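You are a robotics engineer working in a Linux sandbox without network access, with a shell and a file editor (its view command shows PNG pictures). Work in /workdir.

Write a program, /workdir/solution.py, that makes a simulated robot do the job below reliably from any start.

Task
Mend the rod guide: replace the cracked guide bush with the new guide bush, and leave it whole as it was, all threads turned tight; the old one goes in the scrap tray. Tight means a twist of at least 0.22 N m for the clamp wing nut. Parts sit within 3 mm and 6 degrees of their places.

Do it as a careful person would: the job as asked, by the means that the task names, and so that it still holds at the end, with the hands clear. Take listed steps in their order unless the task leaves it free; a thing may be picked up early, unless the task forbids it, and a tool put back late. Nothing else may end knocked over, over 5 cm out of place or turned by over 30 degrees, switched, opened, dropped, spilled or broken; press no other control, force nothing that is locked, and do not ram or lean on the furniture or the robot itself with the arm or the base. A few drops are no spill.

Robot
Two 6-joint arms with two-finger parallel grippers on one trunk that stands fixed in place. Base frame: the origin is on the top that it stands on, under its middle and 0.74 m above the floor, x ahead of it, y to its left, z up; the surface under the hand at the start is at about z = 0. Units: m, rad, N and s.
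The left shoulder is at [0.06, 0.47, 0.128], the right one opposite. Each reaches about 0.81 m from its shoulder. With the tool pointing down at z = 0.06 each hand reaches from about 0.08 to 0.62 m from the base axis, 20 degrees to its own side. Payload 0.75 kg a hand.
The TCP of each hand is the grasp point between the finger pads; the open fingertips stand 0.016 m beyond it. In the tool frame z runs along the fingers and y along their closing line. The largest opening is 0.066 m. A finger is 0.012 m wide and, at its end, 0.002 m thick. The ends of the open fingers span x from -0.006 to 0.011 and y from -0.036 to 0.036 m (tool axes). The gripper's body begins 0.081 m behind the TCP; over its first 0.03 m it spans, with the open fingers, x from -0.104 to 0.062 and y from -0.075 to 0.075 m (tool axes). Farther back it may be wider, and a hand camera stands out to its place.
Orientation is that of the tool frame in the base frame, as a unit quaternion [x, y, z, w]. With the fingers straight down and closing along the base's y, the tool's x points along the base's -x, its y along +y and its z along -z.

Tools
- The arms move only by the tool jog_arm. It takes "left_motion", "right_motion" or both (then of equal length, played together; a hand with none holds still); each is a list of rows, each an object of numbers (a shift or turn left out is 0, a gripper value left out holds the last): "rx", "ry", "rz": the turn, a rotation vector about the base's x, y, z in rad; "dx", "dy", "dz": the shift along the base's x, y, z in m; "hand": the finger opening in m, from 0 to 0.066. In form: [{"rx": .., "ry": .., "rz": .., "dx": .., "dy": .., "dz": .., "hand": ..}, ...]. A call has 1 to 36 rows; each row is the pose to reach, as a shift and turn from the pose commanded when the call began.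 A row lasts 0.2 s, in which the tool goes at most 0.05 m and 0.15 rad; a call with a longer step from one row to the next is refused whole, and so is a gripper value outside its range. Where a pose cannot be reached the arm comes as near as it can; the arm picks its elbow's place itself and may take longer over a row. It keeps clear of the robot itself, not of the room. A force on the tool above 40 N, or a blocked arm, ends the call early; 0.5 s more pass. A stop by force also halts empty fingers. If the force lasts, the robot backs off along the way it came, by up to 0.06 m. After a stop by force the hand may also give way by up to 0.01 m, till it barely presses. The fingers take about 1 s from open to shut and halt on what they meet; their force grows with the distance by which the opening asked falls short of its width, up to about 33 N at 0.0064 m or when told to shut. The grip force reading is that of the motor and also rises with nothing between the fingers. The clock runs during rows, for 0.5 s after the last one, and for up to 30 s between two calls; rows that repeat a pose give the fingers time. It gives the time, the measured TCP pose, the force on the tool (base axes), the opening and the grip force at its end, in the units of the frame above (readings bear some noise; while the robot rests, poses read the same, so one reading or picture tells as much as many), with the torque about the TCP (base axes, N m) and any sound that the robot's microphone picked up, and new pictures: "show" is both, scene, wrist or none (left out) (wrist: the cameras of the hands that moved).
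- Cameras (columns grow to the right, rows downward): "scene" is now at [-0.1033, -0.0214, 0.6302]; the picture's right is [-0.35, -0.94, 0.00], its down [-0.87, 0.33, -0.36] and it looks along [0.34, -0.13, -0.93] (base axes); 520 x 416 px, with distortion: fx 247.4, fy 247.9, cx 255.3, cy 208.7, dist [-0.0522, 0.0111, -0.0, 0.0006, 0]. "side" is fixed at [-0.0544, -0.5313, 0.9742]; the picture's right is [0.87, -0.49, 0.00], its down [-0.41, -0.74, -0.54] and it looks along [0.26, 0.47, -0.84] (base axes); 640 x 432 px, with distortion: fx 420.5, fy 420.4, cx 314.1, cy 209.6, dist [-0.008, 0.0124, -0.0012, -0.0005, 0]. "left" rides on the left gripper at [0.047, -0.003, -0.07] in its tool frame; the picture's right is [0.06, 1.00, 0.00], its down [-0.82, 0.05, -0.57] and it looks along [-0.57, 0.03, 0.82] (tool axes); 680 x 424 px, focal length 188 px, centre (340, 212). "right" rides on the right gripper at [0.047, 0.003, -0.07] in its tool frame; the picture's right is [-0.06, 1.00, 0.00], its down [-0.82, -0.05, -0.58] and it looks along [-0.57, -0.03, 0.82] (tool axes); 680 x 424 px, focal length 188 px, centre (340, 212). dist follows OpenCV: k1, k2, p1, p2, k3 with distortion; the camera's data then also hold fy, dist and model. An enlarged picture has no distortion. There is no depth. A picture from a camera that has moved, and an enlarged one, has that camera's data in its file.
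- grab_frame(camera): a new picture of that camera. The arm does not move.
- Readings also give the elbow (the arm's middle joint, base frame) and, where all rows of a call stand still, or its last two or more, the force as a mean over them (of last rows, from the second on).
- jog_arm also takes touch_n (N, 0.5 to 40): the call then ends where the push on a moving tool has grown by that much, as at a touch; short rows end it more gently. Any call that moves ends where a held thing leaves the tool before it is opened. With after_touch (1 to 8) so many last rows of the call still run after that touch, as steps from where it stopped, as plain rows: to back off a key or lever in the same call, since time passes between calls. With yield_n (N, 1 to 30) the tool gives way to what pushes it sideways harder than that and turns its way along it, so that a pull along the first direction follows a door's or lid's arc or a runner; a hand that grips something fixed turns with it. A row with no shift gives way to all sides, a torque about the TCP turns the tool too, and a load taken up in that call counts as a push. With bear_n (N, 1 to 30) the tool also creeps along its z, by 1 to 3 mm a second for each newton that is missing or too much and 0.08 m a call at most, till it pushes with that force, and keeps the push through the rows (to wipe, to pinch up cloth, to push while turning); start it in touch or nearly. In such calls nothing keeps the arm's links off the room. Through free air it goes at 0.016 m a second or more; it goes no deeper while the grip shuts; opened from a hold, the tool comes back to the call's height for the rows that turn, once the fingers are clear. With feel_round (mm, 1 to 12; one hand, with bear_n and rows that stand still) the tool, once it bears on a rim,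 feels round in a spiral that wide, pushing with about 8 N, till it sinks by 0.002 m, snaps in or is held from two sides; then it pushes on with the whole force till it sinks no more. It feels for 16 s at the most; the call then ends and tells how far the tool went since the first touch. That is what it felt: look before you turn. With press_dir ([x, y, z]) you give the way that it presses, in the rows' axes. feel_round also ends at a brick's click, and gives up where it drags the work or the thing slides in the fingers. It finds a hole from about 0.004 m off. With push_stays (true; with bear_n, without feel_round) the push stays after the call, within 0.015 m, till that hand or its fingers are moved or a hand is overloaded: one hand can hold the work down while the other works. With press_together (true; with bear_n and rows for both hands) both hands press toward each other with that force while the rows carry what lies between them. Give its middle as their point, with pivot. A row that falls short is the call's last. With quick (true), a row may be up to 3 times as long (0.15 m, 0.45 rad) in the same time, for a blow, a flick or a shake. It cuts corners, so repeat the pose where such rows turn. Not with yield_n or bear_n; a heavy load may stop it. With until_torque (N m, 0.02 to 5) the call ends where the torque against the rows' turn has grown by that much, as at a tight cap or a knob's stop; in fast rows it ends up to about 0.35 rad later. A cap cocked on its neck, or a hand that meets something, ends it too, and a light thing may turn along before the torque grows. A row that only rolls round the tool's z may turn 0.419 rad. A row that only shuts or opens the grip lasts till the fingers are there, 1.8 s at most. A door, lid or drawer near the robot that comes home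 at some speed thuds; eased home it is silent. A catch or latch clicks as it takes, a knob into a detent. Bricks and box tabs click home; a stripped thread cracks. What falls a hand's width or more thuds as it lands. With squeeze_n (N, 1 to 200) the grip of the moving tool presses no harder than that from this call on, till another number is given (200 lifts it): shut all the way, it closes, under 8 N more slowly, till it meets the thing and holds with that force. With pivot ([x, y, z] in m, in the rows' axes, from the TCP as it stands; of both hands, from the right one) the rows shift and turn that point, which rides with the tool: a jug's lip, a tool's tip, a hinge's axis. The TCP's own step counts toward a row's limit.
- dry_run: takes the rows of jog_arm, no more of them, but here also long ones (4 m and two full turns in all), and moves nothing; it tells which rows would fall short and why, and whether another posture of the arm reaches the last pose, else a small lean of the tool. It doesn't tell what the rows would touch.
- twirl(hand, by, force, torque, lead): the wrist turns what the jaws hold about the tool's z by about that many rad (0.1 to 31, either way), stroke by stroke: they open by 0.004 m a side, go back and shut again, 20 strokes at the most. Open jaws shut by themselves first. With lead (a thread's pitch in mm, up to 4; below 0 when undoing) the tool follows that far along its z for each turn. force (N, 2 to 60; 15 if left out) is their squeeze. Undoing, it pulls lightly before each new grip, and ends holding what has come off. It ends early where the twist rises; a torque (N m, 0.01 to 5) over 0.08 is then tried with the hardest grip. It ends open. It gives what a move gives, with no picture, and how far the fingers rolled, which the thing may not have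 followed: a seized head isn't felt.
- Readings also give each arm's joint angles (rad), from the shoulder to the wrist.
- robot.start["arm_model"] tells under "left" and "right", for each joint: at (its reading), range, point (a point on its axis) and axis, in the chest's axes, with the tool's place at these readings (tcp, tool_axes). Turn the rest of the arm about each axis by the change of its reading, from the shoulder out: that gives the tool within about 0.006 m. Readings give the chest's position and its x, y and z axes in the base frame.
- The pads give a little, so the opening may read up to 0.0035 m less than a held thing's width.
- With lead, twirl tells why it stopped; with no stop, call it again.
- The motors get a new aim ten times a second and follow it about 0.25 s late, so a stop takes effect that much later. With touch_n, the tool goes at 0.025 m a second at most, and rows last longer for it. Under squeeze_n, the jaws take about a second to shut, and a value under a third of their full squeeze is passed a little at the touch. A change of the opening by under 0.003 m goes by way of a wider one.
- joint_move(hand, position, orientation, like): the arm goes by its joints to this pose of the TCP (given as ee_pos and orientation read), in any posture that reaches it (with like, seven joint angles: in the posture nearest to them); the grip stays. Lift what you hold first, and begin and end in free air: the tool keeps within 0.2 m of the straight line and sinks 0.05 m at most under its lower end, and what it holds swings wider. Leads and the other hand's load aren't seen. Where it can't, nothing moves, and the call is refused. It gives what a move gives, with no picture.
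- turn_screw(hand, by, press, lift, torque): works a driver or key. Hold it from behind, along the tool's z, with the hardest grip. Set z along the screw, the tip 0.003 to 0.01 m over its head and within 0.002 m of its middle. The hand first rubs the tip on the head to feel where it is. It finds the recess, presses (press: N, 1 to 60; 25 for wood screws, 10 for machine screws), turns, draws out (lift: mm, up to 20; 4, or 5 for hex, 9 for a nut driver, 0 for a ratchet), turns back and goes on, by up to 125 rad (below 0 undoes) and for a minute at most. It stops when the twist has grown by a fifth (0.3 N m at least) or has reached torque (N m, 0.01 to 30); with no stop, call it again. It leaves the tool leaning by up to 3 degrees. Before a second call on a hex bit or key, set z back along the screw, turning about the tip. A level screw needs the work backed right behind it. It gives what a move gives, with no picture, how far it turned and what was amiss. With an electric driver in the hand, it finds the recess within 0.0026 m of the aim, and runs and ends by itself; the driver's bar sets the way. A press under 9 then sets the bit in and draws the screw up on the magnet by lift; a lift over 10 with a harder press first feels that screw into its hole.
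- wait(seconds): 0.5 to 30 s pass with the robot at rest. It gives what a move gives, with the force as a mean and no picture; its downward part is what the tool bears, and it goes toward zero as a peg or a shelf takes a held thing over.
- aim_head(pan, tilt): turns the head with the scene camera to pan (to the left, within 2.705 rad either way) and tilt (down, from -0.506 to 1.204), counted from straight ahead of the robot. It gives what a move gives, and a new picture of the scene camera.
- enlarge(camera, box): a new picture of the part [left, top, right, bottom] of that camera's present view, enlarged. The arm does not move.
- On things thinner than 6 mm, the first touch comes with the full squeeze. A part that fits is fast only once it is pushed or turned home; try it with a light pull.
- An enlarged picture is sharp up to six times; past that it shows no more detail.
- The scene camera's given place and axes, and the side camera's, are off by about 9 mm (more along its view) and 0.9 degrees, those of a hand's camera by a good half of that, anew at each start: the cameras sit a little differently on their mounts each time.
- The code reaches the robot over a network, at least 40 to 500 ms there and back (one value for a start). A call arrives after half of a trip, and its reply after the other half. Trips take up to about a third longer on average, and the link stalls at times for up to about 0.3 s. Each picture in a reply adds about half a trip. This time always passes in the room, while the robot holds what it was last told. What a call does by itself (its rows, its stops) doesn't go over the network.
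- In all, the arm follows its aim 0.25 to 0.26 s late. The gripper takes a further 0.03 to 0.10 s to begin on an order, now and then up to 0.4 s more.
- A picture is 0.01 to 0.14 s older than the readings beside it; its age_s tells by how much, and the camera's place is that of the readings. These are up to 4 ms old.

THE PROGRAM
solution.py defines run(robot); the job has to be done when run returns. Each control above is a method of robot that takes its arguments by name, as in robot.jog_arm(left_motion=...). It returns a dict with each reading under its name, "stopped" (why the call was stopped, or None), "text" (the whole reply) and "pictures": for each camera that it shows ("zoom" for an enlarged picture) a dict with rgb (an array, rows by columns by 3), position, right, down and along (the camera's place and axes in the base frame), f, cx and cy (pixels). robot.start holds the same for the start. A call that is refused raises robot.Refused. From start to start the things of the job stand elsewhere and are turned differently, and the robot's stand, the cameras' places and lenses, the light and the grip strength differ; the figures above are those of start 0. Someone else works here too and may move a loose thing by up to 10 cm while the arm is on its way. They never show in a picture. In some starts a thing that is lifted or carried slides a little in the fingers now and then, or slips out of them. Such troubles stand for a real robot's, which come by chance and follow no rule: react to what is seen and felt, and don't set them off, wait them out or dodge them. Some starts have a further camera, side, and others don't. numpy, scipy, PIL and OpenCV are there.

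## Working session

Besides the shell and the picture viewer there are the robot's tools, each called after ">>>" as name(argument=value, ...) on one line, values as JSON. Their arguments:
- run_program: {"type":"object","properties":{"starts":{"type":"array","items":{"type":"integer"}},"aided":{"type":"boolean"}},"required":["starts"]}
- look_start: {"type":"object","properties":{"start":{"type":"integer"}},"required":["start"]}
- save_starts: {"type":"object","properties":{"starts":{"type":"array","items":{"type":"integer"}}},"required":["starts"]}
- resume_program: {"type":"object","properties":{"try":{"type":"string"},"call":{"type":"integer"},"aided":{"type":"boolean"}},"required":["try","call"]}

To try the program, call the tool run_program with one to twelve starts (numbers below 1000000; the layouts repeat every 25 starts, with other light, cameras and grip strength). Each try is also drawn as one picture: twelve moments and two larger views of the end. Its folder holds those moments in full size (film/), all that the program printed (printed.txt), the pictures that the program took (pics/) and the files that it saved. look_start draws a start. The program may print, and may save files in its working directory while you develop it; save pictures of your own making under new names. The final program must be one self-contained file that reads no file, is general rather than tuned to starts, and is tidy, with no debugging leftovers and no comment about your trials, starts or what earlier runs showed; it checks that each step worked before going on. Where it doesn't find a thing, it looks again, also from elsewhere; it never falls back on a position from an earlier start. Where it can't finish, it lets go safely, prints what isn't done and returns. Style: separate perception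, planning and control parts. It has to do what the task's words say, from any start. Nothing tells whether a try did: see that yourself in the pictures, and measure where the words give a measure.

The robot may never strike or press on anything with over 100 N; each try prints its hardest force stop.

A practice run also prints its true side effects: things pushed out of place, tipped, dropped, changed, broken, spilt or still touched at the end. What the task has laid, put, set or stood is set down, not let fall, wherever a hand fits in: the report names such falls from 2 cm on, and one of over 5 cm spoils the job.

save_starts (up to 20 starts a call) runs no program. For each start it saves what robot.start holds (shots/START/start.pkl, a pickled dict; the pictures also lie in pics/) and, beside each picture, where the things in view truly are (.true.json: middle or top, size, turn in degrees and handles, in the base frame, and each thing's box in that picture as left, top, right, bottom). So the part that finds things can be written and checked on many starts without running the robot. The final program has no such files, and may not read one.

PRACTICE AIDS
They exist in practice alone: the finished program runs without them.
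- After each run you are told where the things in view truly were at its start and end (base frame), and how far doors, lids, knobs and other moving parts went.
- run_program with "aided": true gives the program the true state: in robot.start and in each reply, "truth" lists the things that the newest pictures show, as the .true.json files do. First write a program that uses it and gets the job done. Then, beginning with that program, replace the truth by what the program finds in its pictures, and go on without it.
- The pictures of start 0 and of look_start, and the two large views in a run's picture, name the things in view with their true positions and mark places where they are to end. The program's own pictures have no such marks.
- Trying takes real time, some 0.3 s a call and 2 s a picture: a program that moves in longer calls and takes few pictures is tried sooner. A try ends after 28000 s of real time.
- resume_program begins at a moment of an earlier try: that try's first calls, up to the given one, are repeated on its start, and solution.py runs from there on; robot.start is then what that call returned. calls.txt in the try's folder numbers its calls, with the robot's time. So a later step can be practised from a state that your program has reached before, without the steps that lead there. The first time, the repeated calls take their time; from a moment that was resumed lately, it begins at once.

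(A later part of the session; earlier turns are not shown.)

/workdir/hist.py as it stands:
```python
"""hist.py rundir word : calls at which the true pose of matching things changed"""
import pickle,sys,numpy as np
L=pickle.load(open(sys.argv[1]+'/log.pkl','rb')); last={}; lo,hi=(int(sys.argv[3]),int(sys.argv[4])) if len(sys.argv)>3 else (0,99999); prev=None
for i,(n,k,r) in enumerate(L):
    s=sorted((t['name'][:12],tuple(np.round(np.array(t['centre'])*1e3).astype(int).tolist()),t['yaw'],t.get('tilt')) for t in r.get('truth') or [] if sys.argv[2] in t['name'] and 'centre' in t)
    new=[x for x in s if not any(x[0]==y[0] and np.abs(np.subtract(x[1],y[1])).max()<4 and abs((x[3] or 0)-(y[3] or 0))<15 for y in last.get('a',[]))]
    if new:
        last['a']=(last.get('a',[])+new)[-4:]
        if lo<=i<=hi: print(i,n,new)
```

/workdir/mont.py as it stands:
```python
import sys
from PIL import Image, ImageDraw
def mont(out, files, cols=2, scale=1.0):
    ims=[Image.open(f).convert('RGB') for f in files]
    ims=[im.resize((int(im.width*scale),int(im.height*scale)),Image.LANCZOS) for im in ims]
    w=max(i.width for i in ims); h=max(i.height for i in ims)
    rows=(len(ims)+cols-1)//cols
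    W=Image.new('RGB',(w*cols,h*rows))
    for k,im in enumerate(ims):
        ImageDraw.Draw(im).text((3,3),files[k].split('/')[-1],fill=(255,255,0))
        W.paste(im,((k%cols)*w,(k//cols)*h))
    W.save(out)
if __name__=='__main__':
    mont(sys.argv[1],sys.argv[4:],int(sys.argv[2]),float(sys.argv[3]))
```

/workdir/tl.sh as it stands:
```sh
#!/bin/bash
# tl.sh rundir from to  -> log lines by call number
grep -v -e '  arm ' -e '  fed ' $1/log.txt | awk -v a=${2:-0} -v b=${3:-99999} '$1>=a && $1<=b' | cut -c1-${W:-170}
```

>>> run_program(starts=[75,76,77,78,79,80,81,82,83,84,85,86], aided=true)

```text
start 75: the program ran to its end; ended at 1182 s after 503 calls; force stops 0; side effects: none; picture: runs/022_start75/film.png
truly, at the start (base frame, m): rod guide middle [0.198, -0.034, 0.038], turned -55.0 degrees; new guide bush middle [0.216, 0.152, 0.027], turned 9.0 degrees; shift rod middle [0.208, -0.048, 0.042], turned -55.0 degrees; bush clamp middle [0.176, -0.001, 0.051], turned -55.0 degrees; clamp wing nut middle [0.141, -0.026, 0.071], turned -55.0 degrees; clamp wing nut middle [0.21, 0.023, 0.071], turned -55.0 degrees; cracked guide bush middle [0.176, -0.001, 0.042], turned -55.0 degrees; scrap tray top [0.11, -0.29, 0.004], turned -127.0 degrees; folded work t-shirt middle [0.387, -0.594, 0.029], turned -89.0 degrees; folded work t-shirt middle [0.404, -0.589, 0.009], turned -91.0 degrees; rod guide leaflet middle [0.492, -0.126, 0.133], turned -77.0 degrees; first cream parts board middle [0.131, 0.247, 0.013], turned -91.0 degrees; scrap tray middle [0.11, -0.29, 0.015], turned -127.0 degrees
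truly, at the end (base frame, m): rod guide middle [0.198, -0.034, 0.038], turned -55.0 degrees; new guide bush middle [0.175, -0.001, 0.042], turned -55.0 degrees; shift rod middle [0.208, -0.048, 0.042], turned -55.0 degrees; bush clamp middle [0.176, -0.001, 0.051], turned -55.0 degrees; clamp wing nut middle [0.141, -0.025, 0.071], turned -126.0 degrees; clamp wing nut middle [0.192, -0.187, 0.009], turned 54.0 degrees; cracked guide bush middle [0.112, -0.289, 0.021], turned -37.0 degrees; scrap tray top [0.11, -0.289, 0.004], turned -127.0 degrees; scrap tray middle [0.11, -0.289, 0.015], turned -127.0 degrees; first cream parts board middle [0.131, 0.247, 0.013], turned -91.0 degrees; blue work t-shirt middle [0.404, 0.557, 0.048], its own corners (two of the hem, then the upper outer ends) [[0.42, 0.581, 0.071], [0.314, 0.531, 0.005], [0.39, 0.574, 0.005], [0.468, 0.439, 0.005]], the middle of its top edge [0.419, 0.511, 0.01], 13% lying open; folded work t-shirt middle [0.387, -0.594, 0.029], turned -89.0 degrees; wash basket middle [0.398, 0.55, 0.02], turned -90.0 degrees; folded work t-shirt middle [0.404, -0.589, 0.009], turned -91.0 degrees; rod guide leaflet middle [0.492, -0.126, 0.133], turned -77.0 degrees
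gave up: 10 the wing nut is out of the right arm's reach

start 76: the program ran to its end; ended at 954 s after 381 calls; force stops 0; side effects: none; picture: runs/022_start76/film.png
truly, at the start (base frame, m): rod guide middle [0.155, -0.042, 0.038], turned -71.0 degrees; new guide bush middle [0.195, 0.177, 0.027], turned -17.0 degrees; shift rod middle [0.161, -0.057, 0.042], turned -71.0 degrees; bush clamp middle [0.142, -0.004, 0.051], turned -71.0 degrees; clamp wing nut middle [0.102, -0.018, 0.071], turned -71.0 degrees; clamp wing nut middle [0.181, 0.01, 0.071], turned -71.0 degrees; cracked guide bush middle [0.142, -0.004, 0.042], turned -71.0 degrees; scrap tray top [0.232, -0.299, 0.004], turned -55.0 degrees; blue work t-shirt middle [0.404, 0.557, 0.048], its own corners (two of the hem, then the upper outer ends) [[0.42, 0.581, 0.071], [0.314, 0.531, 0.005], [0.39, 0.574, 0.005], [0.468, 0.44, 0.005]], the middle of its top edge [0.419, 0.512, 0.01], 13% lying open; wash basket middle [0.398, 0.55, 0.02], turned -90.0 degrees; folded work t-shirt middle [0.387, -0.594, 0.029], turned -89.0 degrees; folded work t-shirt middle [0.404, -0.589, 0.009], turned -91.0 degrees; scrap tray middle [0.232, -0.299, 0.015], turned -55.0 degrees; first cream parts board middle [0.195, 0.224, 0.013], turned -96.0 degrees; rod guide leaflet middle [0.515, -0.11, 0.133], turned -87.0 degrees
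truly, at the end (base frame, m): rod guide middle [0.155, -0.042, 0.038], turned -71.0 degrees; new guide bush middle [0.24, -0.305, 0.021], turned 125.0 degrees; shift rod middle [0.186, -0.128, 0.04], turned -70.0 degrees; bush clamp middle [0.053, -0.15, 0.009], turned 1.0 degrees; clamp wing nut middle [0.268, 0.008, 0.012], turned -120.0 degrees; clamp wing nut middle [0.287, -0.048, 0.012], turned 61.0 degrees; cracked guide bush middle [0.142, -0.005, 0.042], turned -70.0 degrees; scrap tray top [0.232, -0.299, 0.004], turned -55.0 degrees; scrap tray middle [0.232, -0.299, 0.015], turned -55.0 degrees; first cream parts board middle [0.195, 0.224, 0.013], turned -96.0 degrees; blue work t-shirt middle [0.404, 0.557, 0.048], its own corners (two of the hem, then the upper outer ends) [[0.42, 0.581, 0.071], [0.314, 0.531, 0.005], [0.39, 0.574, 0.005], [0.468, 0.44, 0.005]], the middle of its top edge [0.419, 0.512, 0.01], 13% lying open; wash basket middle [0.398, 0.55, 0.02], turned -90.0 degrees; folded work t-shirt middle [0.387, -0.594, 0.029], turned -89.0 degrees; folded work t-shirt middle [0.404, -0.589, 0.009], turned -91.0 degrees; rod guide leaflet middle [0.515, -0.11, 0.133], turned -87.0 degrees
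gave up: 6 the new bush is not to be found

start 77: the program ran to its end; ended at 962 s after 517 calls; force stops 0; side effects: none; picture: runs/022_start77/film.png
truly, at the start (base frame, m): rod guide middle [0.219, -0.058, 0.038], turned -132.0 degrees; new guide bush middle [-0.023, 0.135, 0.017], turned -34.0 degrees; shift rod middle [0.208, -0.07, 0.042], turned -132.0 degrees; bush clamp middle [0.246, -0.028, 0.051], turned -132.0 degrees; clamp wing nut middle [0.214, 0.0, 0.071], turned -132.0 degrees; clamp wing nut middle [0.277, -0.057, 0.071], turned -132.0 degrees; cracked guide bush middle [0.246, -0.028, 0.042], turned -132.0 degrees; scrap tray top [0.113, -0.266, 0.004], turned -99.0 degrees; rod guide leaflet middle [0.525, 0.006, 0.133], turned -105.0 degrees; first cream parts board middle [0.18, 0.249, 0.013], turned -93.0 degrees; scrap tray middle [0.113, -0.266, 0.015], turned -99.0 degrees; folded work t-shirt middle [0.387, -0.594, 0.029], turned -89.0 degrees; folded work t-shirt middle [0.404, -0.589, 0.009], turned -91.0 degrees
truly, at the end (base frame, m): rod guide middle [0.219, -0.058, 0.038], turned -132.0 degrees; new guide bush middle [0.246, -0.028, 0.042], turned 48.0 degrees; shift rod middle [0.208, -0.07, 0.042], turned -132.0 degrees; bush clamp middle [0.246, -0.028, 0.051], turned -132.0 degrees; clamp wing nut middle [0.214, 0.0, 0.071], turned 51.0 degrees; clamp wing nut middle [0.277, -0.057, 0.071], turned 22.0 degrees; cracked guide bush middle [0.115, -0.264, 0.021], turned 172.0 degrees; scrap tray top [0.112, -0.262, 0.004], turned -97.0 degrees; first cream parts board middle [0.18, 0.249, 0.013], turned -93.0 degrees; scrap tray middle [0.112, -0.262, 0.015], turned -97.0 degrees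; blue work t-shirt middle [0.404, 0.557, 0.048], its own corners (two of the hem, then the upper outer ends) [[0.42, 0.581, 0.071], [0.314, 0.531, 0.005], [0.39, 0.574, 0.005], [0.468, 0.44, 0.005]], the middle of its top edge [0.419, 0.512, 0.01], 13% lying open; folded work t-shirt middle [0.387, -0.594, 0.029], turned -89.0 degrees; folded work t-shirt middle [0.404, -0.589, 0.009], turned -91.0 degrees; wash basket middle [0.398, 0.55, 0.02], turned -90.0 degrees
done

start 78: the program ran to its end; ended at 925 s after 481 calls; force stops 0; side effects: none; picture: runs/022_start78/film.png
truly, at the start (base frame, m): rod guide middle [0.235, -0.029, 0.038], turned -104.0 degrees; new guide bush middle [0.224, 0.143, 0.027], turned 4.0 degrees; shift rod middle [0.231, -0.045, 0.042], turned -104.0 degrees; bush clamp middle [0.244, 0.01, 0.051], turned -104.0 degrees; clamp wing nut middle [0.204, 0.02, 0.071], turned -104.0 degrees; clamp wing nut middle [0.285, 0.0, 0.071], turned -104.0 degrees; cracked guide bush middle [0.244, 0.01, 0.042], turned -104.0 degrees; scrap tray top [0.06, -0.289, 0.004], turned -108.0 degrees; folded work t-shirt middle [0.387, -0.594, 0.029], turned -89.0 degrees; folded work t-shirt middle [0.404, -0.589, 0.009], turned -91.0 degrees; rod guide leaflet middle [0.502, -0.104, 0.133], turned -93.0 degrees; first cream parts board middle [0.226, 0.238, 0.013], turned -81.0 degrees
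truly, at the end (base frame, m): rod guide middle [0.235, -0.029, 0.038], turned -104.0 degrees; new guide bush middle [0.244, 0.01, 0.042], turned 77.0 degrees; shift rod middle [0.231, -0.046, 0.042], turned -103.0 degrees; bush clamp middle [0.244, 0.011, 0.051], turned -103.0 degrees; clamp wing nut middle [0.204, 0.02, 0.071], turned 50.0 degrees; clamp wing nut middle [0.285, 0.0, 0.071], turned 54.0 degrees; cracked guide bush middle [0.057, -0.289, 0.021], turned -18.0 degrees; scrap tray top [0.06, -0.289, 0.004], turned -108.0 degrees; first cream parts board middle [0.226, 0.238, 0.013], turned -81.0 degrees; scrap tray middle [0.06, -0.289, 0.015], turned -108.0 degrees; blue work t-shirt middle [0.404, 0.557, 0.048], its own corners (two of the hem, then the upper outer ends) [[0.42, 0.581, 0.071], [0.314, 0.531, 0.005], [0.39, 0.574, 0.005], [0.468, 0.439, 0.005]], the middle of its top edge [0.419, 0.511, 0.01], 13% lying open; wash basket middle [0.398, 0.55, 0.02], turned -90.0 degrees; folded work t-shirt middle [0.387, -0.594, 0.029], turned -89.0 degrees; folded work t-shirt middle [0.404, -0.589, 0.009], turned -91.0 degrees; rod guide leaflet middle [0.502, -0.104, 0.133], turned -93.0 degrees
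done

start 79: the program ran to its end; ended at 950 s after 478 calls; force stops 0; side effects: none; picture: runs/022_start79/film.png
truly, at the start (base frame, m): rod guide middle [0.196, -0.039, 0.038], turned -63.0 degrees; new guide bush middle [0.121, 0.196, 0.027], turned -158.0 degrees; shift rod middle [0.204, -0.054, 0.042], turned -63.0 degrees; bush clamp middle [0.178, -0.003, 0.051], turned -63.0 degrees; clamp wing nut middle [0.141, -0.023, 0.071], turned -63.0 degrees; clamp wing nut middle [0.215, 0.016, 0.071], turned -63.0 degrees; cracked guide bush middle [0.178, -0.003, 0.042], turned -63.0 degrees; scrap tray top [0.185, -0.285, 0.004], turned -121.0 degrees; blue work t-shirt middle [0.404, 0.557, 0.048], its own corners (two of the hem, then the upper outer ends) [[0.42, 0.581, 0.071], [0.314, 0.531, 0.005], [0.39, 0.574, 0.005], [0.468, 0.439, 0.005]], the middle of its top edge [0.419, 0.511, 0.01], 13% lying open; wash basket middle [0.398, 0.55, 0.02], turned -90.0 degrees; folded work t-shirt middle [0.387, -0.594, 0.029], turned -89.0 degrees; scrap tray middle [0.185, -0.285, 0.015], turned -121.0 degrees; folded work t-shirt middle [0.404, -0.589, 0.009], turned -91.0 degrees; rod guide leaflet middle [0.48, -0.008, 0.133], turned -104.0 degrees
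truly, at the end (base frame, m): rod guide middle [0.196, -0.039, 0.038], turned -63.0 degrees; new guide bush middle [0.178, -0.003, 0.042], turned 117.0 degrees; shift rod middle [0.204, -0.054, 0.042], turned -63.0 degrees; bush clamp middle [0.178, -0.003, 0.051], turned -63.0 degrees; clamp wing nut middle [0.141, -0.023, 0.071], turned 30.0 degrees; clamp wing nut middle [0.216, 0.016, 0.071], turned -135.0 degrees; cracked guide bush middle [0.187, -0.283, 0.021], turned -31.0 degrees; scrap tray top [0.185, -0.285, 0.004], turned -121.0 degrees; scrap tray middle [0.185, -0.285, 0.015], turned -121.0 degrees; first cream parts board middle [0.089, 0.234, 0.013], turned -94.0 degrees; blue work t-shirt middle [0.404, 0.557, 0.048], its own corners (two of the hem, then the upper outer ends) [[0.42, 0.581, 0.071], [0.314, 0.531, 0.005], [0.39, 0.574, 0.005], [0.468, 0.439, 0.005]], the middle of its top edge [0.419, 0.511, 0.01], 13% lying open; wash basket middle [0.398, 0.55, 0.02], turned -90.0 degrees; folded work t-shirt middle [0.387, -0.594, 0.029], turned -89.0 degrees; folded work t-shirt middle [0.404, -0.589, 0.009], turned -91.0 degrees; rod guide leaflet middle [0.48, -0.008, 0.133], turned -104.0 degrees
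done

start 80: the program ran to its end; ended at 1021 s after 475 calls; force stops 0; side effects: none; picture: runs/022_start80/film.png
truly, at the start (base frame, m): rod guide middle [0.301, -0.084, 0.038], turned -88.0 degrees; new guide bush middle [0.23, 0.082, 0.017], turned 34.0 degrees; shift rod middle [0.302, -0.101, 0.042], turned -88.0 degrees; bush clamp middle [0.3, -0.044, 0.051], turned -88.0 degrees; clamp wing nut middle [0.258, -0.046, 0.071], turned -88.0 degrees; clamp wing nut middle [0.342, -0.043, 0.071], turned -88.0 degrees; cracked guide bush middle [0.3, -0.044, 0.042], turned -88.0 degrees; scrap tray top [0.121, -0.147, 0.004], turned -117.0 degrees; rod guide leaflet middle [0.494, -0.028, 0.133], turned -89.0 degrees; scrap tray middle [0.121, -0.147, 0.015], turned -117.0 degrees; folded work t-shirt middle [0.387, -0.544, 0.029], turned -89.0 degrees; folded work t-shirt middle [0.404, -0.539, 0.009], turned -91.0 degrees; first cream parts board middle [0.095, 0.283, 0.013], turned -92.0 degrees
truly, at the end (base frame, m): rod guide middle [0.301, -0.084, 0.038], turned -88.0 degrees; new guide bush middle [0.3, -0.044, 0.042], turned -88.0 degrees; shift rod middle [0.302, -0.102, 0.042], turned -88.0 degrees; bush clamp middle [0.3, -0.044, 0.051], turned -88.0 degrees; clamp wing nut middle [0.258, -0.046, 0.071], turned 144.0 degrees; clamp wing nut middle [0.342, -0.043, 0.071], turned 5.0 degrees; cracked guide bush middle [0.126, -0.151, 0.021], turned -26.0 degrees; scrap tray top [0.121, -0.147, 0.004], turned -117.0 degrees; first cream parts board middle [0.095, 0.283, 0.013], turned -92.0 degrees; scrap tray middle [0.121, -0.147, 0.015], turned -117.0 degrees; folded work t-shirt middle [0.387, -0.544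, 0.029], turned -89.0 degrees; folded work t-shirt middle [0.404, -0.539, 0.009], turned -91.0 degrees; blue work t-shirt middle [0.404, 0.607, 0.048], its own corners (two of the hem, then the upper outer ends) [[0.42, 0.631, 0.071], [0.314, 0.581, 0.005], [0.39, 0.624, 0.005], [0.468, 0.489, 0.005]], the middle of its top edge [0.419, 0.561, 0.01], 13% lying open; wash basket middle [0.398, 0.6, 0.02], turned -90.0 degrees; rod guide leaflet middle [0.494, -0.028, 0.133], turned -89.0 degrees
done

start 81: the program ran to its end; ended at 936 s after 474 calls; force stops 0; side effects: none; picture: runs/022_start81/film.png
truly, at the start (base frame, m): rod guide middle [0.197, -0.031, 0.038], turned -122.0 degrees; new guide bush middle [0.243, 0.125, 0.022], turned -17.0 degrees; shift rod middle [0.189, -0.045, 0.042], turned -122.0 degrees; bush clamp middle [0.218, 0.003, 0.051], turned -122.0 degrees; clamp wing nut middle [0.183, 0.025, 0.071], turned -122.0 degrees; clamp wing nut middle [0.254, -0.019, 0.071], turned -122.0 degrees; cracked guide bush middle [0.218, 0.003, 0.042], turned -122.0 degrees; scrap tray top [0.151, -0.292, 0.004], turned -84.0 degrees; rod guide leaflet middle [0.441, 0.031, 0.133], turned -96.0 degrees; folded work t-shirt middle [0.387, -0.594, 0.029], turned -89.0 degrees; folded work t-shirt middle [0.404, -0.589, 0.009], turned -91.0 degrees; scrap tray middle [0.151, -0.292, 0.015], turned -84.0 degrees; first cream parts board middle [0.126, 0.241, 0.013], turned -92.0 degrees
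truly, at the end (base frame, m): rod guide middle [0.197, -0.031, 0.038], turned -122.0 degrees; new guide bush middle [0.218, 0.004, 0.042], turned 58.0 degrees; shift rod middle [0.189, -0.045, 0.042], turned -122.0 degrees; bush clamp middle [0.218, 0.004, 0.051], turned -122.0 degrees; clamp wing nut middle [0.183, 0.025, 0.071], turned 31.0 degrees; clamp wing nut middle [0.254, -0.019, 0.071], turned 34.0 degrees; cracked guide bush middle [0.156, -0.295, 0.021], turned -174.0 degrees; scrap tray top [0.151, -0.292, 0.004], turned -84.0 degrees; scrap tray middle [0.151, -0.292, 0.015], turned -84.0 degrees; first cream parts board middle [0.126, 0.241, 0.013], turned -92.0 degrees; blue work t-shirt middle [0.404, 0.557, 0.048], its own corners (two of the hem, then the upper outer ends) [[0.42, 0.581, 0.071], [0.314, 0.531, 0.005], [0.39, 0.574, 0.005], [0.468, 0.439, 0.005]], the middle of its top edge [0.419, 0.511, 0.01], 13% lying open; wash basket middle [0.398, 0.55, 0.02], turned -90.0 degrees; folded work t-shirt middle [0.387, -0.594, 0.029], turned -89.0 degrees; folded work t-shirt middle [0.404, -0.589, 0.009], turned -91.0 degrees; rod guide leaflet middle [0.441, 0.031, 0.133], turned -96.0 degrees
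done

start 82: the program ran to its end; ended at 1152 s after 514 calls; force stops 0; side effects: none; picture: runs/022_start82/film.png
truly, at the start (base frame, m): rod guide middle [0.262, -0.039, 0.038], turned -88.0 degrees; new guide bush middle [0.15, -0.028, 0.017], turned -28.0 degrees; shift rod middle [0.262, -0.055, 0.042], turned -88.0 degrees; bush clamp middle [0.261, 0.001, 0.051], turned -88.0 degrees; clamp wing nut middle [0.219, 0.0, 0.071], turned -88.0 degrees; clamp wing nut middle [0.303, 0.003, 0.071], turned -88.0 degrees; cracked guide bush middle [0.261, 0.001, 0.042], turned -88.0 degrees; scrap tray top [0.065, -0.215, 0.004], turned -123.0 degrees; rod guide leaflet middle [0.479, -0.132, 0.133], turned -89.0 degrees; first cream parts board middle [0.181, 0.23, 0.013], turned -77.0 degrees; folded work t-shirt middle [0.387, -0.594, 0.029], turned -89.0 degrees; folded work t-shirt middle [0.404, -0.589, 0.009], turned -91.0 degrees; scrap tray middle [0.065, -0.215, 0.015], turned -123.0 degrees
truly, at the end (base frame, m): rod guide middle [0.262, -0.039, 0.038], turned -88.0 degrees; new guide bush middle [0.261, 0.001, 0.042], turned -88.0 degrees; shift rod middle [0.263, -0.056, 0.042], turned -88.0 degrees; bush clamp middle [0.261, 0.002, 0.051], turned -88.0 degrees; clamp wing nut middle [0.219, 0.0, 0.071], turned 6.0 degrees; clamp wing nut middle [0.303, 0.003, 0.071], turned -52.0 degrees; cracked guide bush middle [0.068, -0.222, 0.021], turned 147.0 degrees; scrap tray top [0.065, -0.213, 0.004], turned -123.0 degrees; first cream parts board middle [0.181, 0.23, 0.013], turned -77.0 degrees; scrap tray middle [0.065, -0.213, 0.015], turned -123.0 degrees; blue work t-shirt middle [0.404, 0.557, 0.048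], its own corners (two of the hem, then the upper outer ends) [[0.42, 0.581, 0.071], [0.314, 0.531, 0.005], [0.39, 0.574, 0.005], [0.468, 0.44, 0.005]], the middle of its top edge [0.419, 0.512, 0.01], 13% lying open; wash basket middle [0.398, 0.55, 0.02], turned -90.0 degrees; rod guide leaflet middle [0.479, -0.132, 0.133], turned -89.0 degrees; folded work t-shirt middle [0.387, -0.594, 0.029], turned -89.0 degrees; folded work t-shirt middle [0.404, -0.589, 0.009], turned -91.0 degrees
done

start 83: the program ran to its end; ended at 946 s after 477 calls; force stops 0; side effects: none; picture: runs/022_start83/film.png
truly, at the start (base frame, m): rod guide middle [0.246, -0.053, 0.038], turned -53.0 degrees; new guide bush middle [0.229, 0.127, 0.024], turned -94.0 degrees; shift rod middle [0.256, -0.067, 0.042], turned -53.0 degrees; bush clamp middle [0.222, -0.022, 0.051], turned -53.0 degrees; clamp wing nut middle [0.189, -0.047, 0.071], turned -53.0 degrees; clamp wing nut middle [0.255, 0.004, 0.071], turned -53.0 degrees; cracked guide bush middle [0.222, -0.022, 0.042], turned -53.0 degrees; scrap tray top [0.147, -0.289, 0.004], turned -51.0 degrees; blue work t-shirt middle [0.404, 0.557, 0.048], its own corners (two of the hem, then the upper outer ends) [[0.42, 0.581, 0.071], [0.314, 0.531, 0.005], [0.39, 0.574, 0.005], [0.468, 0.44, 0.005]], the middle of its top edge [0.419, 0.512, 0.01], 13% lying open; wash basket middle [0.398, 0.55, 0.02], turned -90.0 degrees; scrap tray middle [0.147, -0.289, 0.015], turned -51.0 degrees; folded work t-shirt middle [0.387, -0.594, 0.029], turned -89.0 degrees; folded work t-shirt middle [0.404, -0.589, 0.009], turned -91.0 degrees; first cream parts board middle [0.152, 0.238, 0.013], turned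 -87.0 degrees; rod guide leaflet middle [0.521, 0.043, 0.133], turned -90.0 degrees
truly, at the end (base frame, m): rod guide middle [0.246, -0.053, 0.038], turned -53.0 degrees; new guide bush middle [0.222, -0.021, 0.042], turned 127.0 degrees; shift rod middle [0.257, -0.067, 0.042], turned -53.0 degrees; bush clamp middle [0.222, -0.021, 0.051], turned -53.0 degrees; clamp wing nut middle [0.189, -0.047, 0.071], turned 175.0 degrees; clamp wing nut middle [0.256, 0.004, 0.071], turned 174.0 degrees; cracked guide bush middle [0.155, -0.295, 0.021], turned -51.0 degrees; scrap tray top [0.147, -0.289, 0.004], turned -51.0 degrees; scrap tray middle [0.147, -0.289, 0.015], turned -51.0 degrees; first cream parts board middle [0.152, 0.238, 0.013], turned -87.0 degrees; blue work t-shirt middle [0.404, 0.557, 0.048], its own corners (two of the hem, then the upper outer ends) [[0.42, 0.581, 0.071], [0.314, 0.531, 0.005], [0.39, 0.574, 0.005], [0.468, 0.44, 0.005]], the middle of its top edge [0.419, 0.512, 0.01], 13% lying open; wash basket middle [0.398, 0.55, 0.02], turned -90.0 degrees; folded work t-shirt middle [0.387, -0.594, 0.029], turned -89.0 degrees; folded work t-shirt middle [0.404, -0.589, 0.009], turned -91.0 degrees; rod guide leaflet middle [0.521, 0.043, 0.133], turned -90.0 degrees
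done

start 84: the program ran to its end; ended at 910 s after 464 calls; force stops 0; side effects: none; picture: runs/022_start84/film.png
truly, at the start (base frame, m): rod guide middle [0.197, -0.01, 0.038], turned -134.0 degrees; new guide bush middle [0.227, 0.206, 0.027], turned 28.0 degrees; shift rod middle [0.185, -0.022, 0.042], turned -134.0 degrees; bush clamp middle [0.225, 0.019, 0.051], turned -134.0 degrees; clamp wing nut middle [0.195, 0.048, 0.071], turned -134.0 degrees; clamp wing nut middle [0.255, -0.011, 0.071], turned -134.0 degrees; cracked guide bush middle [0.225, 0.019, 0.042], turned -134.0 degrees; scrap tray top [0.086, -0.23, 0.004], turned -93.0 degrees; rod guide leaflet middle [0.467, 0.096, 0.133], turned -94.0 degrees; scrap tray middle [0.086, -0.23, 0.015], turned -93.0 degrees; first cream parts board middle [0.191, 0.273, 0.013], turned -87.0 degrees; folded work t-shirt middle [0.387, -0.544, 0.029], turned -89.0 degrees; folded work t-shirt middle [0.404, -0.539, 0.009], turned -91.0 degrees
truly, at the end (base frame, m): rod guide middle [0.197, -0.01, 0.038], turned -134.0 degrees; new guide bush middle [0.225, 0.019, 0.042], turned 46.0 degrees; shift rod middle [0.185, -0.022, 0.042], turned -134.0 degrees; bush clamp middle [0.225, 0.019, 0.051], turned -134.0 degrees; clamp wing nut middle [0.195, 0.048, 0.071], turned 64.0 degrees; clamp wing nut middle [0.255, -0.011, 0.071], turned 16.0 degrees; cracked guide bush middle [0.084, -0.225, 0.021], turned 177.0 degrees; scrap tray top [0.086, -0.229, 0.004], turned -93.0 degrees; first cream parts board middle [0.191, 0.273, 0.013], turned -87.0 degrees; scrap tray middle [0.086, -0.229, 0.015], turned -93.0 degrees; folded work t-shirt middle [0.387, -0.544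, 0.029], turned -89.0 degrees; folded work t-shirt middle [0.404, -0.539, 0.009], turned -91.0 degrees; blue work t-shirt middle [0.404, 0.607, 0.048], its own corners (two of the hem, then the upper outer ends) [[0.42, 0.631, 0.071], [0.314, 0.581, 0.005], [0.39, 0.624, 0.005], [0.468, 0.489, 0.005]], the middle of its top edge [0.419, 0.561, 0.01], 13% lying open; rod guide leaflet middle [0.467, 0.096, 0.133], turned -94.0 degrees; wash basket middle [0.398, 0.6, 0.02], turned -90.0 degrees
done

start 85: the program ran to its end; ended at 951 s after 453 calls; force stops 0; side effects: none; picture: runs/022_start85/film.png
truly, at the start (base frame, m): rod guide middle [0.219, -0.048, 0.038], turned -85.0 degrees; new guide bush middle [-0.018, 0.125, 0.017], turned -95.0 degrees; shift rod middle [0.22, -0.064, 0.042], turned -85.0 degrees; bush clamp middle [0.215, -0.008, 0.051], turned -85.0 degrees; clamp wing nut middle [0.173, -0.012, 0.071], turned -85.0 degrees; clamp wing nut middle [0.257, -0.004, 0.071], turned -85.0 degrees; cracked guide bush middle [0.215, -0.008, 0.042], turned -85.0 degrees; scrap tray top [0.173, -0.323, 0.004], turned -98.0 degrees; blue work t-shirt middle [0.404, 0.557, 0.048], its own corners (two of the hem, then the upper outer ends) [[0.42, 0.581, 0.071], [0.314, 0.531, 0.005], [0.39, 0.574, 0.005], [0.468, 0.439, 0.005]], the middle of its top edge [0.419, 0.511, 0.01], 13% lying open; wash basket middle [0.398, 0.55, 0.02], turned -90.0 degrees; folded work t-shirt middle [0.387, -0.594, 0.029], turned -89.0 degrees; folded work t-shirt middle [0.404, -0.589, 0.009], turned -91.0 degrees; scrap tray middle [0.173, -0.323, 0.015], turned -98.0 degrees; first cream parts board middle [0.209, 0.223, 0.013], turned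 -104.0 degrees; rod guide leaflet middle [0.524, -0.077, 0.133], turned -95.0 degrees
truly, at the end (base frame, m): rod guide middle [0.219, -0.048, 0.038], turned -85.0 degrees; new guide bush middle [0.215, -0.008, 0.042], turned 96.0 degrees; shift rod middle [0.221, -0.065, 0.042], turned -84.0 degrees; bush clamp middle [0.215, -0.009, 0.051], turned -85.0 degrees; clamp wing nut middle [0.173, -0.012, 0.071], turned 70.0 degrees; clamp wing nut middle [0.257, -0.004, 0.071], turned 22.0 degrees; cracked guide bush middle [0.171, -0.317, 0.021], turned -9.0 degrees; scrap tray top [0.174, -0.323, 0.004], turned -98.0 degrees; scrap tray middle [0.174, -0.323, 0.015], turned -98.0 degrees; first cream parts board middle [0.209, 0.223, 0.013], turned -104.0 degrees; blue work t-shirt middle [0.404, 0.557, 0.048], its own corners (two of the hem, then the upper outer ends) [[0.42, 0.581, 0.071], [0.314, 0.531, 0.005], [0.39, 0.574, 0.005], [0.468, 0.439, 0.005]], the middle of its top edge [0.419, 0.511, 0.01], 13% lying open; wash basket middle [0.398, 0.55, 0.02], turned -90.0 degrees; folded work t-shirt middle [0.387, -0.594, 0.029], turned -89.0 degrees; folded work t-shirt middle [0.404, -0.589, 0.009], turned -91.0 degrees; rod guide leaflet middle [0.524, -0.077, 0.133], turned -95.0 degrees
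done

start 86: the program ran to its end; ended at 973 s after 433 calls; force stops 0; side effects: none; picture: runs/022_start86/film.png
truly, at the start (base frame, m): rod guide middle [0.201, -0.129, 0.038], turned -79.0 degrees; new guide bush middle [0.28, 0.041, 0.017], turned -85.0 degrees; shift rod middle [0.204, -0.146, 0.042], turned -79.0 degrees; bush clamp middle [0.194, -0.09, 0.051], turned -79.0 degrees; clamp wing nut middle [0.153, -0.098, 0.071], turned -79.0 degrees; clamp wing nut middle [0.235, -0.082, 0.071], turned -79.0 degrees; cracked guide bush middle [0.194, -0.09, 0.042], turned -79.0 degrees; scrap tray top [0.218, -0.356, 0.004], turned -101.0 degrees; blue work t-shirt middle [0.404, 0.507, 0.048], its own corners (two of the hem, then the upper outer ends) [[0.42, 0.531, 0.071], [0.314, 0.481, 0.005], [0.39, 0.524, 0.005], [0.468, 0.389, 0.005]], the middle of its top edge [0.419, 0.461, 0.01], 13% lying open; wash basket middle [0.398, 0.5, 0.02], turned -90.0 degrees; folded work t-shirt middle [0.387, -0.644, 0.029], turned -89.0 degrees; folded work t-shirt middle [0.404, -0.639, 0.009], turned -91.0 degrees; scrap tray middle [0.218, -0.356, 0.015], turned -101.0 degrees; first cream parts board middle [0.156, 0.206, 0.013], turned -89.0 degrees
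truly, at the end (base frame, m): rod guide middle [0.201, -0.129, 0.038], turned -79.0 degrees; new guide bush middle [0.194, -0.089, 0.042], turned -79.0 degrees; shift rod middle [0.205, -0.147, 0.042], turned -79.0 degrees; bush clamp middle [0.194, -0.089, 0.051], turned -79.0 degrees; clamp wing nut middle [0.153, -0.098, 0.071], turned -106.0 degrees; clamp wing nut middle [0.235, -0.082, 0.071], turned -157.0 degrees; cracked guide bush middle [0.221, -0.332, 0.021], turned -6.0 degrees; scrap tray top [0.214, -0.331, 0.004], turned -95.0 degrees; scrap tray middle [0.214, -0.331, 0.015], turned -95.0 degrees; first cream parts board middle [0.156, 0.206, 0.013], turned -89.0 degrees; blue work t-shirt middle [0.404, 0.507, 0.048], its own corners (two of the hem, then the upper outer ends) [[0.42, 0.531, 0.071], [0.314, 0.481, 0.005], [0.39, 0.524, 0.005], [0.468, 0.389, 0.005]], the middle of its top edge [0.419, 0.461, 0.01], 13% lying open; wash basket middle [0.398, 0.5, 0.02], turned -90.0 degrees; folded work t-shirt middle [0.387, -0.644, 0.029], turned -89.0 degrees; folded work t-shirt middle [0.404, -0.639, 0.009], turned -91.0 degrees; rod guide leaflet middle [0.511, -0.037, 0.133], turned -89.0 degrees
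done
```

```bash
cd /workdir; for d in runs/022_*; do echo "== $d"; grep -e TROUBLE -e STOP $d/log.txt | cut -c1-170 | head -8; done
```

```text
== runs/022_start75
390 STOP stopped in row 10 (right hand): the held thing left the tool; the commanded pose is now the measured one ['left_gripper_force: 0.0', 'right_width: 0.0002', 'righ
390 TROUBLE the right arm was stopped (stopped in row 10 (right hand): the held thing left the tool; the commanded pose is now the measured one)
431 TROUBLE the fingers do not get down to the wing nut
457 TROUBLE the fingers do not get down to the wing nut
479 TROUBLE the fingers do not get down to the wing nut
494 TROUBLE the wing nut is out of the right arm's reach
498 TROUBLE the wing nut is out of the right arm's reach
== runs/022_start76
177 STOP stopped in row 6 (right hand): the held thing left the tool; the commanded pose is now the measured one ['left_gripper_force: 0.1', 'right_width: 0.0001', 'right
177 TROUBLE the right arm was stopped (stopped in row 6 (right hand): the held thing left the tool; the commanded pose is now the measured one)
294 TROUBLE the new bush is not where it was
309 TROUBLE the new bush is not to be found
325 TROUBLE the new bush is not to be found
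343 TROUBLE the new bush is not to be found
358 TROUBLE the new bush is not to be found
376 TROUBLE the new bush is not to be found
== runs/022_start77
271 STOP stopped in row 8 (right hand): the held thing left the tool; the commanded pose is now the measured one ['left_gripper_force: 0.1', 'right_width: 0.0', 'right_gr
271 TROUBLE the right arm was stopped (stopped in row 8 (right hand): the held thing left the tool; the commanded pose is now the measured one)
== runs/022_start78
241 TROUBLE the clamp is not where it was
== runs/022_start79
== runs/022_start80
284 TROUBLE the wing nut is not where it was
== runs/022_start81
== runs/022_start82
184 STOP stopped in row 9 (right hand): the held thing left the tool; the commanded pose is now the measured one ['left_gripper_force: 0.0', 'right_width: 0.0', 'right_gr
184 TROUBLE the right arm was stopped (stopped in row 9 (right hand): the held thing left the tool; the commanded pose is now the measured one)
288 TROUBLE the clamp is not where it was
== runs/022_start83
== runs/022_start84
444 TROUBLE a wing nut is tight before it is down
== runs/022_start85
== runs/022_start86
```

```bash
cd /workdir && python3 hist.py runs/022_start86 tray | cut -c1-200; python3 hist.py runs/022_start77 tray | cut -c1-200;  python3 hist.py runs/022_start82 tray | cut -c1-200; python3 hist.py runs/022_start76 cracked | cut -c1-200; python3 hist.py runs/022_start75 nut 300 600| cut -c1-200
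```

```text
0 start [('scrap tray', (218, -356, 15), -101.0, 0)]
225 jog_arm [('scrap tray', (213, -356, 15), -100.0, 0)]
226 jog_arm [('scrap tray', (214, -344, 15), -98.0, 0)]
227 jog_arm [('scrap tray', (214, -331, 15), -95.0, 0)]
0 start [('scrap tray', (113, -266, 15), -99.0, 0)]
236 jog_arm [('scrap tray', (111, -262, 15), -97.0, 0)]
0 start [('scrap tray', (65, -215, 15), -123.0, 0)]
0 start [('cracked guid', (142, -4, 42), -71.0, 0)]
174 jog_arm [('cracked guid', (142, -3, 47), -71.0, 1)]
175 jog_arm [('cracked guid', (142, -4, 52), -71.0, 1)]
176 jog_arm [('cracked guid', (142, -4, 58), -71.0, 1)]
303 jog_arm [('clamp wing n', (108, -114, 17), -91.0, 0)]
304 jog_arm [('clamp wing n', (108, -114, 24), -90.0, 0)]
306 jog_arm [('clamp wing n', (142, -27, 106), -100.0, 0)]
308 jog_arm [('clamp wing n', (141, -26, 94), -100.0, 1)]
309 enlarge [('clamp wing n', (141, -160, 12), 59.0, 0)]
311 jog_arm [('clamp wing n', (141, -26, 88), -100.0, 1)]
313 jog_arm [('clamp wing n', (141, -25, 80), -99.0, 6)]
332 jog_arm [('clamp wing n', (141, -26, 76), -8.0, 0)]
352 jog_arm [('clamp wing n', (141, -25, 72), 171.0, 0)]
353 jog_arm [('clamp wing n', (141, -160, 12), 59.0, 0)]
387 jog_arm [('clamp wing n', (141, -159, 18), 59.0, 0)]
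388 jog_arm [('clamp wing n', (141, -159, 23), 59.0, 0)]
390 jog_arm [('clamp wing n', (192, -187, 9), 54.0, 90)]
391 jog_arm [('clamp wing n', (141, -25, 71), -126.0, 0)]
```

```bash
cd /workdir && ./tl.sh runs/022_start86 205 232; echo; ./tl.sh runs/022_start75 386 500 | grep -v -e ' go ' -e sight | cut -c1-150
```

```text
205 go right [-0.5 0.09 -2.79 -0.3 0.07 0.04]
205 sight 0.86 278 [-0.71 0.37 -0.03 0.09 -0.03 0.02]
206 measure new bush 0.86 360 [0.07 -0.44 1.08 -2.41 0.64 0.26]
206 held new bush [-0.12 0.68 0.97 -0 1.68 0.07] 34.9
207 go right [-0.02 0.08 -2.6 -0.28 0.06 -0.33]
207 sight 0.85 276 [-0.17 -0.39 0.02 -0.01 -0.11 -0.01]
208 measure new bush 0.91 378 [-0.16 -0.13 0.25 1.31 -1.38 -0.62]
208 held new bush [-0.28 0.55 1.23 0 0.31 -0.56] 34.9
209 go right [0.99 1.05 0.69 0.21 0.17 -0.08]
210 trim [-0.05 0.3 0.76 0.01 0.41 -0.16]
211 go right [0.87 0.66 0.29 0.08 -0.09 -0.25]
212 go right [0.82 0.73 0.79 0.14 -0.09 0.02]
213 go right [0.43 0.82 1.46 0.25 -0.1 -0.05]
214 go right [0.27 0.57 1.38 0.21 -0.06 -0.07]
215 go right [0.35 0.64 6.77 0.4 -0.23 0.06]
216 feed 0.8 -6.0 ([-0.6, -1.7, -3.4], [0.1, -0.05, 0.0], 0.0349, 26.9)
218 go right [0.28 -0.51 0.76 0.04 -0.12 0.21]
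218 sight 0.9 298 [-0.01 0.64 0.07 0.03 -0.03 0.06]
219 measure new bush 0.92 447 [-0.27 -0.39 -0.49 -0.01 -1.12 0.16]
219 inserted new bush [-0.59 -0.04 0.47 0 -0.81 0.22]
219 truth [('new guide', -40, 1, 42, 0, 1), ('shift rod', 94, -1, 40, -1, 3), ('bush clam', -17, -125, 9, 80, 0), ('clamp win', -156, 7, 12, -10, 0), ('clamp win', -53, 1
219 ===== 7 push the rod home 512.7
219 grasps right 0 [0.03 0.16]
220 go right [-0.72 -0.29 -0.91 -0.13 0.07 -0.36]
220 sight 0.9 197 [-0.37 0.44 0.76 0.19 -0.08 -0.11]
221 measure rod 0.93 258 [-0.89 -0.02 0.2 0 0.21 0.01]
222 go right [0.46 -0.7 0.79 -0.03 -0.09 -0.05]
223 sight 0.82 162 [0.08 0.05 -0.19 0.09 -0.08 -0.05]
224 measure rod 0.93 215 [0.3 0.01 0.04 -0 -0.16 -0.02]
225 seize rod True ([-0.1, -1.5, -0.4], [0.08, -0.07, 0.03], 0.0211, 27.1)
226 go right [-0.75 -1.45 -2.25 -0.46 0.22 -0.17]
226 sight 0.88 125 [-0.16 0.37 0.51 0.15 -0.01 -0.16]
226 rod [57.46 -0.82 38.73 -0.31 -0.46 -0.13] ([-1.2, -1.1, -2.8], [0.05, -0.16, -0.17], 0.0211, 27.7)
227 go right [-0.83 -1.12 -1.27 -0.23 0.38 -0.2]
227 sight 0.84 123 [0 0.21 0.3 0.1 -0.08 -0.12]
227 rod [38.56 -0.69 40.31 -0.42 -0.17 -0.17] ([-1.7, -1.8, -3.3], [0.04, -0.13, -0.16], 0.0211, 26.7)
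228 go right [-0.1 -1.34 -1.34 -0.37 0.27 -0.2]
228 sight 0.85 112 [-0.51 -0.11 -0.01 0.12 0.02 -0.01]
228 rod [20.08 0.19 40.07 -0.34 -0.33 -0.2] ([1.2, 0.3, -0.3], [-0.13, 0.09, -0.04], 0.0211, 26.8)
229 go right [0.15 -1.08 -0.8 -0.25 0 -0.22]
229 sight 0.88 142 [-0.11 0.43 0.23 0.36 0.17 -0.02]
229 rod [1.17 0.22 40.65 -0.08 -0.28 -0.27] ([2.2, 2.2, -0.1], [-0.19, 0.02, -0.02], 0.0211, 27.2)
230 go right [-0.03 0.18 -0.75 0.02 0.11 -0.13]
230 sight 0.88 148 [0 0.32 -0.17 0.25 0.08 -0.14]
230 rod [-0.28 0.17 41.39 -0.12 0.03 -0.11] ([1.0, 2.0, -1.9], [-0.02, -0.07, -0.01], 0.0211, 26.6)
232 go right [0.04 -0.1 0.42 0.25 0.04 -0.13]
232 sight 0.92 242 [-0.03 -0.29 -0.23 0.02 0.13 0.03]

386 seize wing nut True ([0.9, 4.6, 0.4], [-0.12, 0.03, -0.07], 0.0168, 30.8)
388 feed -0.1 -0.0 ([0.0, -1.0, -0.8], [0.09, 0.05, 0.03], 0.0168, 30.6)
389 measure wing nut 0.94 350 [1.3 0.59 -0.55 0.05 -1.36 0.21]
389 held wing nut [-0.3 -0.09 -0.46 -0.26 -0.61 -0] 16.8
390 STOP stopped in row 10 (right hand): the held thing left the tool; the commanded pose is now the measured one ['left_gripper_force: 0.0', 'right_w
390 TROUBLE the right arm was stopped (stopped in row 10 (right hand): the held thing left the tool; the commanded pose is now the measured one)
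397 search wing nut 0.58 132 [169.88 -148.28 69.75 -132.45 62.11 -1.34]
398 search wing nut 0.61 167 [134.08 -52.97 25.72 63.8 -71.13 121.45]
399 search wing nut 0.61 148 [184.65 -106.63 63.52 68.87 142.67 57.02]
400 search wing nut 0.69 174 [212.82 -178.97 4.3 32.89 -97.32 -79.42]
401 search wing nut 0.55 120 [196.35 -93.64 42.77 -5.46 -90.92 -72.51]
402 search wing nut 0.52 108 [145.52 -217.18 18.83 102.39 -38.17 112.09]
403 search wing nut 0.6 148 [118.09 -72.12 65.81 -67.04 -151.52 -56.96]
404 search wing nut 0.67 72 [158.79 112.8 15.26 60.32 -42.12 -24.74]
405 search wing nut 0.6 77 [143.56 108.46 17.33 62.27 -16.12 -11.39]
406 search wing nut 0.55 87 [355.01 32.08 11.06 -77.36 -10.88 61.46]
409 search wing nut 0.56 46 [194.99 -116.22 -0.59 -49.05 3.15 118.86]
410 search wing nut 0.62 68 [134.8 -44.31 19.6 15.58 -8.45 -55.57]
411 search wing nut 0.63 68 [249.16 -89.14 53.27 -20.9 -80.94 50.87]
412 search wing nut 0.81 96 [203.51 -177.84 20.13 -82.75 -24.56 63.67]
414 search wing nut 0.78 205 [210.8 -181.12 6.96 29.4 -95.9 -80.53]
415 search wing nut 0.61 108 [191.03 -131.52 29.42 -70.79 -151.86 -45.97]
416 search wing nut 0.5 80 [251.65 -112.4 21.7 61.62 -157.38 -20.58]
417 search wing nut 0.48 81 [148 -221.57 5.87 -2.48 5.28 143.62]
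418 search wing nut 0.64 155 [168.53 -85.11 9.56 33.07 8.93 -47.79]
419 search wing nut 0.65 142 [167.43 -79.25 3.44 11.79 -39.82 126.3]
420 search wing nut 0.55 132 [194.99 -44.77 67.8 68.25 131.37 55.94]
421 search wing nut 0.62 100 [350.24 -66.81 29.55 -67.2 -135.67 -96.48]
422 search wing nut 0.5 86 [165.81 -234.2 16.2 117.65 -35.71 93.99]
423 search wing nut 0.66 109 [333.94 -5.69 30.08 87.72 68.06 10.14]
423 grasps right 22 [2.51 2.51 2.71]
423 grasps left 22 [2.56 2.64 2.77]
423 grasps right 22 [2.51 2.51 2.71]
425 measure wing nut 0.7 274 [-0.75 -0.78 0.16 -0.3 0.19 2.62]
431 feed 20.4 10.4 ([-0.3, -1.0, -0.8], [0.03, -0.08, 0.02], 0.0547, 0.1)
431 TROUBLE the fingers do not get down to the wing nut
437 search wing nut 0.74 183 [211.42 -178.94 1.65 32.12 -96.28 -82.59]
438 search wing nut 0.62 142 [187.24 -106.74 6.12 30.2 5.11 -49.2]
439 search wing nut 0.67 54 [267.26 -101.37 11.48 59.51 -84.11 -146.73]
440 search wing nut 0.67 198 [180.37 -96.38 5.65 17.12 -22.2 -55.61]
441 search wing nut 0.61 83 [152.77 -36.31 14.92 34.47 69.86 40.51]
442 search wing nut 0.6 127 [247.25 -126.8 70.43 23.17 144.38 64.57]
443 search wing nut 0.58 40 [230.37 21.22 18.19 10.31 -115.68 -94.75]
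444 search wing nut 0.59 124 [374.81 -63.19 14.31 -62.93 -21.13 76.33]
445 search wing nut 0.34 48 [38.64 -43.38 28.1 130.58 57.19 6.05]
446 search wing nut 0.58 110 [417.1 -256.75 18.59 -60.67 -24.31 78.57]
446 grasps right 22 [2.94 3.02 3.09]
446 grasps left 22 [3 3.26 3.27]
446 grasps right 22 [2.94 3.02 3.09]
448 measure wing nut 0.73 238 [-4.28 -7.18 -0.25 -0.25 -1.24 -5.64]
448 grasps right 22 [1.72 1.87 1.89]
450 measure wing nut 0.67 256 [-0.07 1.31 -0.28 -2.47 0.59 3.62]
457 feed 13.4 5.2 ([-1.6, -1.3, 0.2], [0.02, -0.02, 0.04], 0.0549, 0.0)
457 TROUBLE the fingers do not get down to the wing nut
463 search wing nut 0.73 181 [210.99 -179.31 2.43 31.23 -95.55 -82.68]
464 search wing nut 0.57 104 [186.07 -122.12 27.59 -132.8 59.08 18.91]
465 search wing nut 0.86 38 [271.88 -93.92 1.57 -58 -44.94 -3.28]
466 search wing nut 0.5 88 [150.73 -222.25 21.94 -108.82 39.22 106.87]
467 search wing nut 0.64 181 [181.23 -97 2.78 -28.23 -18.15 120.09]
468 search wing nut 0.56 75 [152.19 -37.12 14.72 35.6 66.83 39.27]
469 search wing nut 0.61 128 [246.86 -127.39 69.88 -129.24 18.53 -25.02]
470 search wing nut 0.58 145 [197.44 -46.64 68.31 67.04 135.73 59.55]
471 search wing nut 0.63 104 [353.18 -65.21 28.86 -103.64 53.53 -1.26]
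472 search wing nut 0.67 142 [359.42 1.48 12.11 38.95 -42.68 -74.58]
472 grasps right 22 [2.79 2.79 3]
472 grasps left 22 [2.85 2.99 3.1]
472 grasps right 22 [2.79 2.79 3]
474 measure wing nut 0.7 205 [-3.71 -4.7 -0.41 -0.64 0.14 4.84]
479 feed 20.5 10.9 ([0.9, 2.1, 0.7], [0.05, -0.08, 0.05], 0.0542, 0.2)
479 TROUBLE the fingers do not get down to the wing nut
485 search wing nut 0.72 178 [211.22 -179.28 2.01 31.39 -95.8 -82.63]
486 search wing nut 0.57 119 [186.47 -104.42 3.99 10.87 -38.24 126.43]
487 search wing nut 0.89 34 [272.82 -93.08 1.02 62.29 -87.78 -143.48]
488 search wing nut 0.5 88 [156.7 -226.41 20.22 -110.42 39.69 105.48]
489 search wing nut 0.66 143 [177.16 -90.84 3.37 31.37 8.34 -48.34]
490 search wing nut 0.56 103 [153.15 -43.11 20.98 33.81 72.35 41.46]
491 search wing nut 0.59 124 [247.16 -127.03 70.58 -129.72 18.89 -24.84]
492 search wing nut 0.78 61 [239.69 5.08 8.5 13.66 -71.9 -70.88]
493 search wing nut 0.78 47 [220.83 7.37 5.42 -62.01 -2.65 -100.82]
494 search wing nut 0.61 115 [364.86 -51.31 19.12 65.43 -1.12 -49.01]
494 grasps right 0 [inf inf inf]
494 grasps left 0 [inf inf inf]
494 grasps right 0 [inf inf inf]
494 TROUBLE the wing nut is out of the right arm's reach
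498 grasps right 0 [inf inf inf]
498 grasps left 0 [inf inf inf]
498 grasps right 0 [inf inf inf]
498 TROUBLE the wing nut is out of the right arm's reach
498 GAVE UP the wing nut is out of the right arm's reach
```

```bash
cd /workdir && awk '$1>=424 && $1<=431' runs/022_start75/log.txt | cut -c1-150; ls runs/022_start75/f42[4-9]* runs/022_start75/f400* runs/022_start75/f414* runs/022_start75/f450*; python3 mont.py tmp/m.png 2 0.9 runs/022_start75/f400_* runs/022_start75/f414_* runs/022_start75/f425_* runs/022_start75/f450_*
```

```text
424    arm [1 1 1 0 -1 1] [-2.5 -5.9 -1.6 7.4 -3 -2.2] [-5.1 2.8 -4.8 -0.5 -0.5 -3.1] [3.8 10.8 7.4 2 2.1 5]
424 go right [-0.51 1.33 1.41 0.63 0.34 -0.23]
424 sight 0.91 53 [-0.27 -0.22 -0.46 -0.13 -0.35 0.37]
425 measure wing nut 0.7 274 [-0.75 -0.78 0.16 -0.3 0.19 2.62]
426 go right [-0.54 1.31 -0.24 0.25 0.04 -0.11]
426   fed 0.7 -1.5
427 go right [0.11 3 1.03 0.46 0.06 0.14]
427   fed 2.5 0.1
428 go right [-1.81 0.65 0.05 0.14 0.23 -0.02]
428   fed 0.8 0.3
429 go right [-2.67 3.62 3.36 0.51 -0.05 -0.2]
429   fed 5.3 2.5
430 go right [-3.56 6.39 7.13 1.16 -0.29 0.5]
430   fed 10.0 12.5
431 feed 20.4 10.4 ([-0.3, -1.0, -0.8], [0.03, -0.08, 0.02], 0.0547, 0.1)
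431 TROUBLE the fingers do not get down to the wing nut
runs/022_start75/f400_161.jpg
runs/022_start75/f414_173.jpg
runs/022_start75/f424_183.jpg
runs/022_start75/f425_184.jpg
runs/022_start75/f450_200.jpg
```

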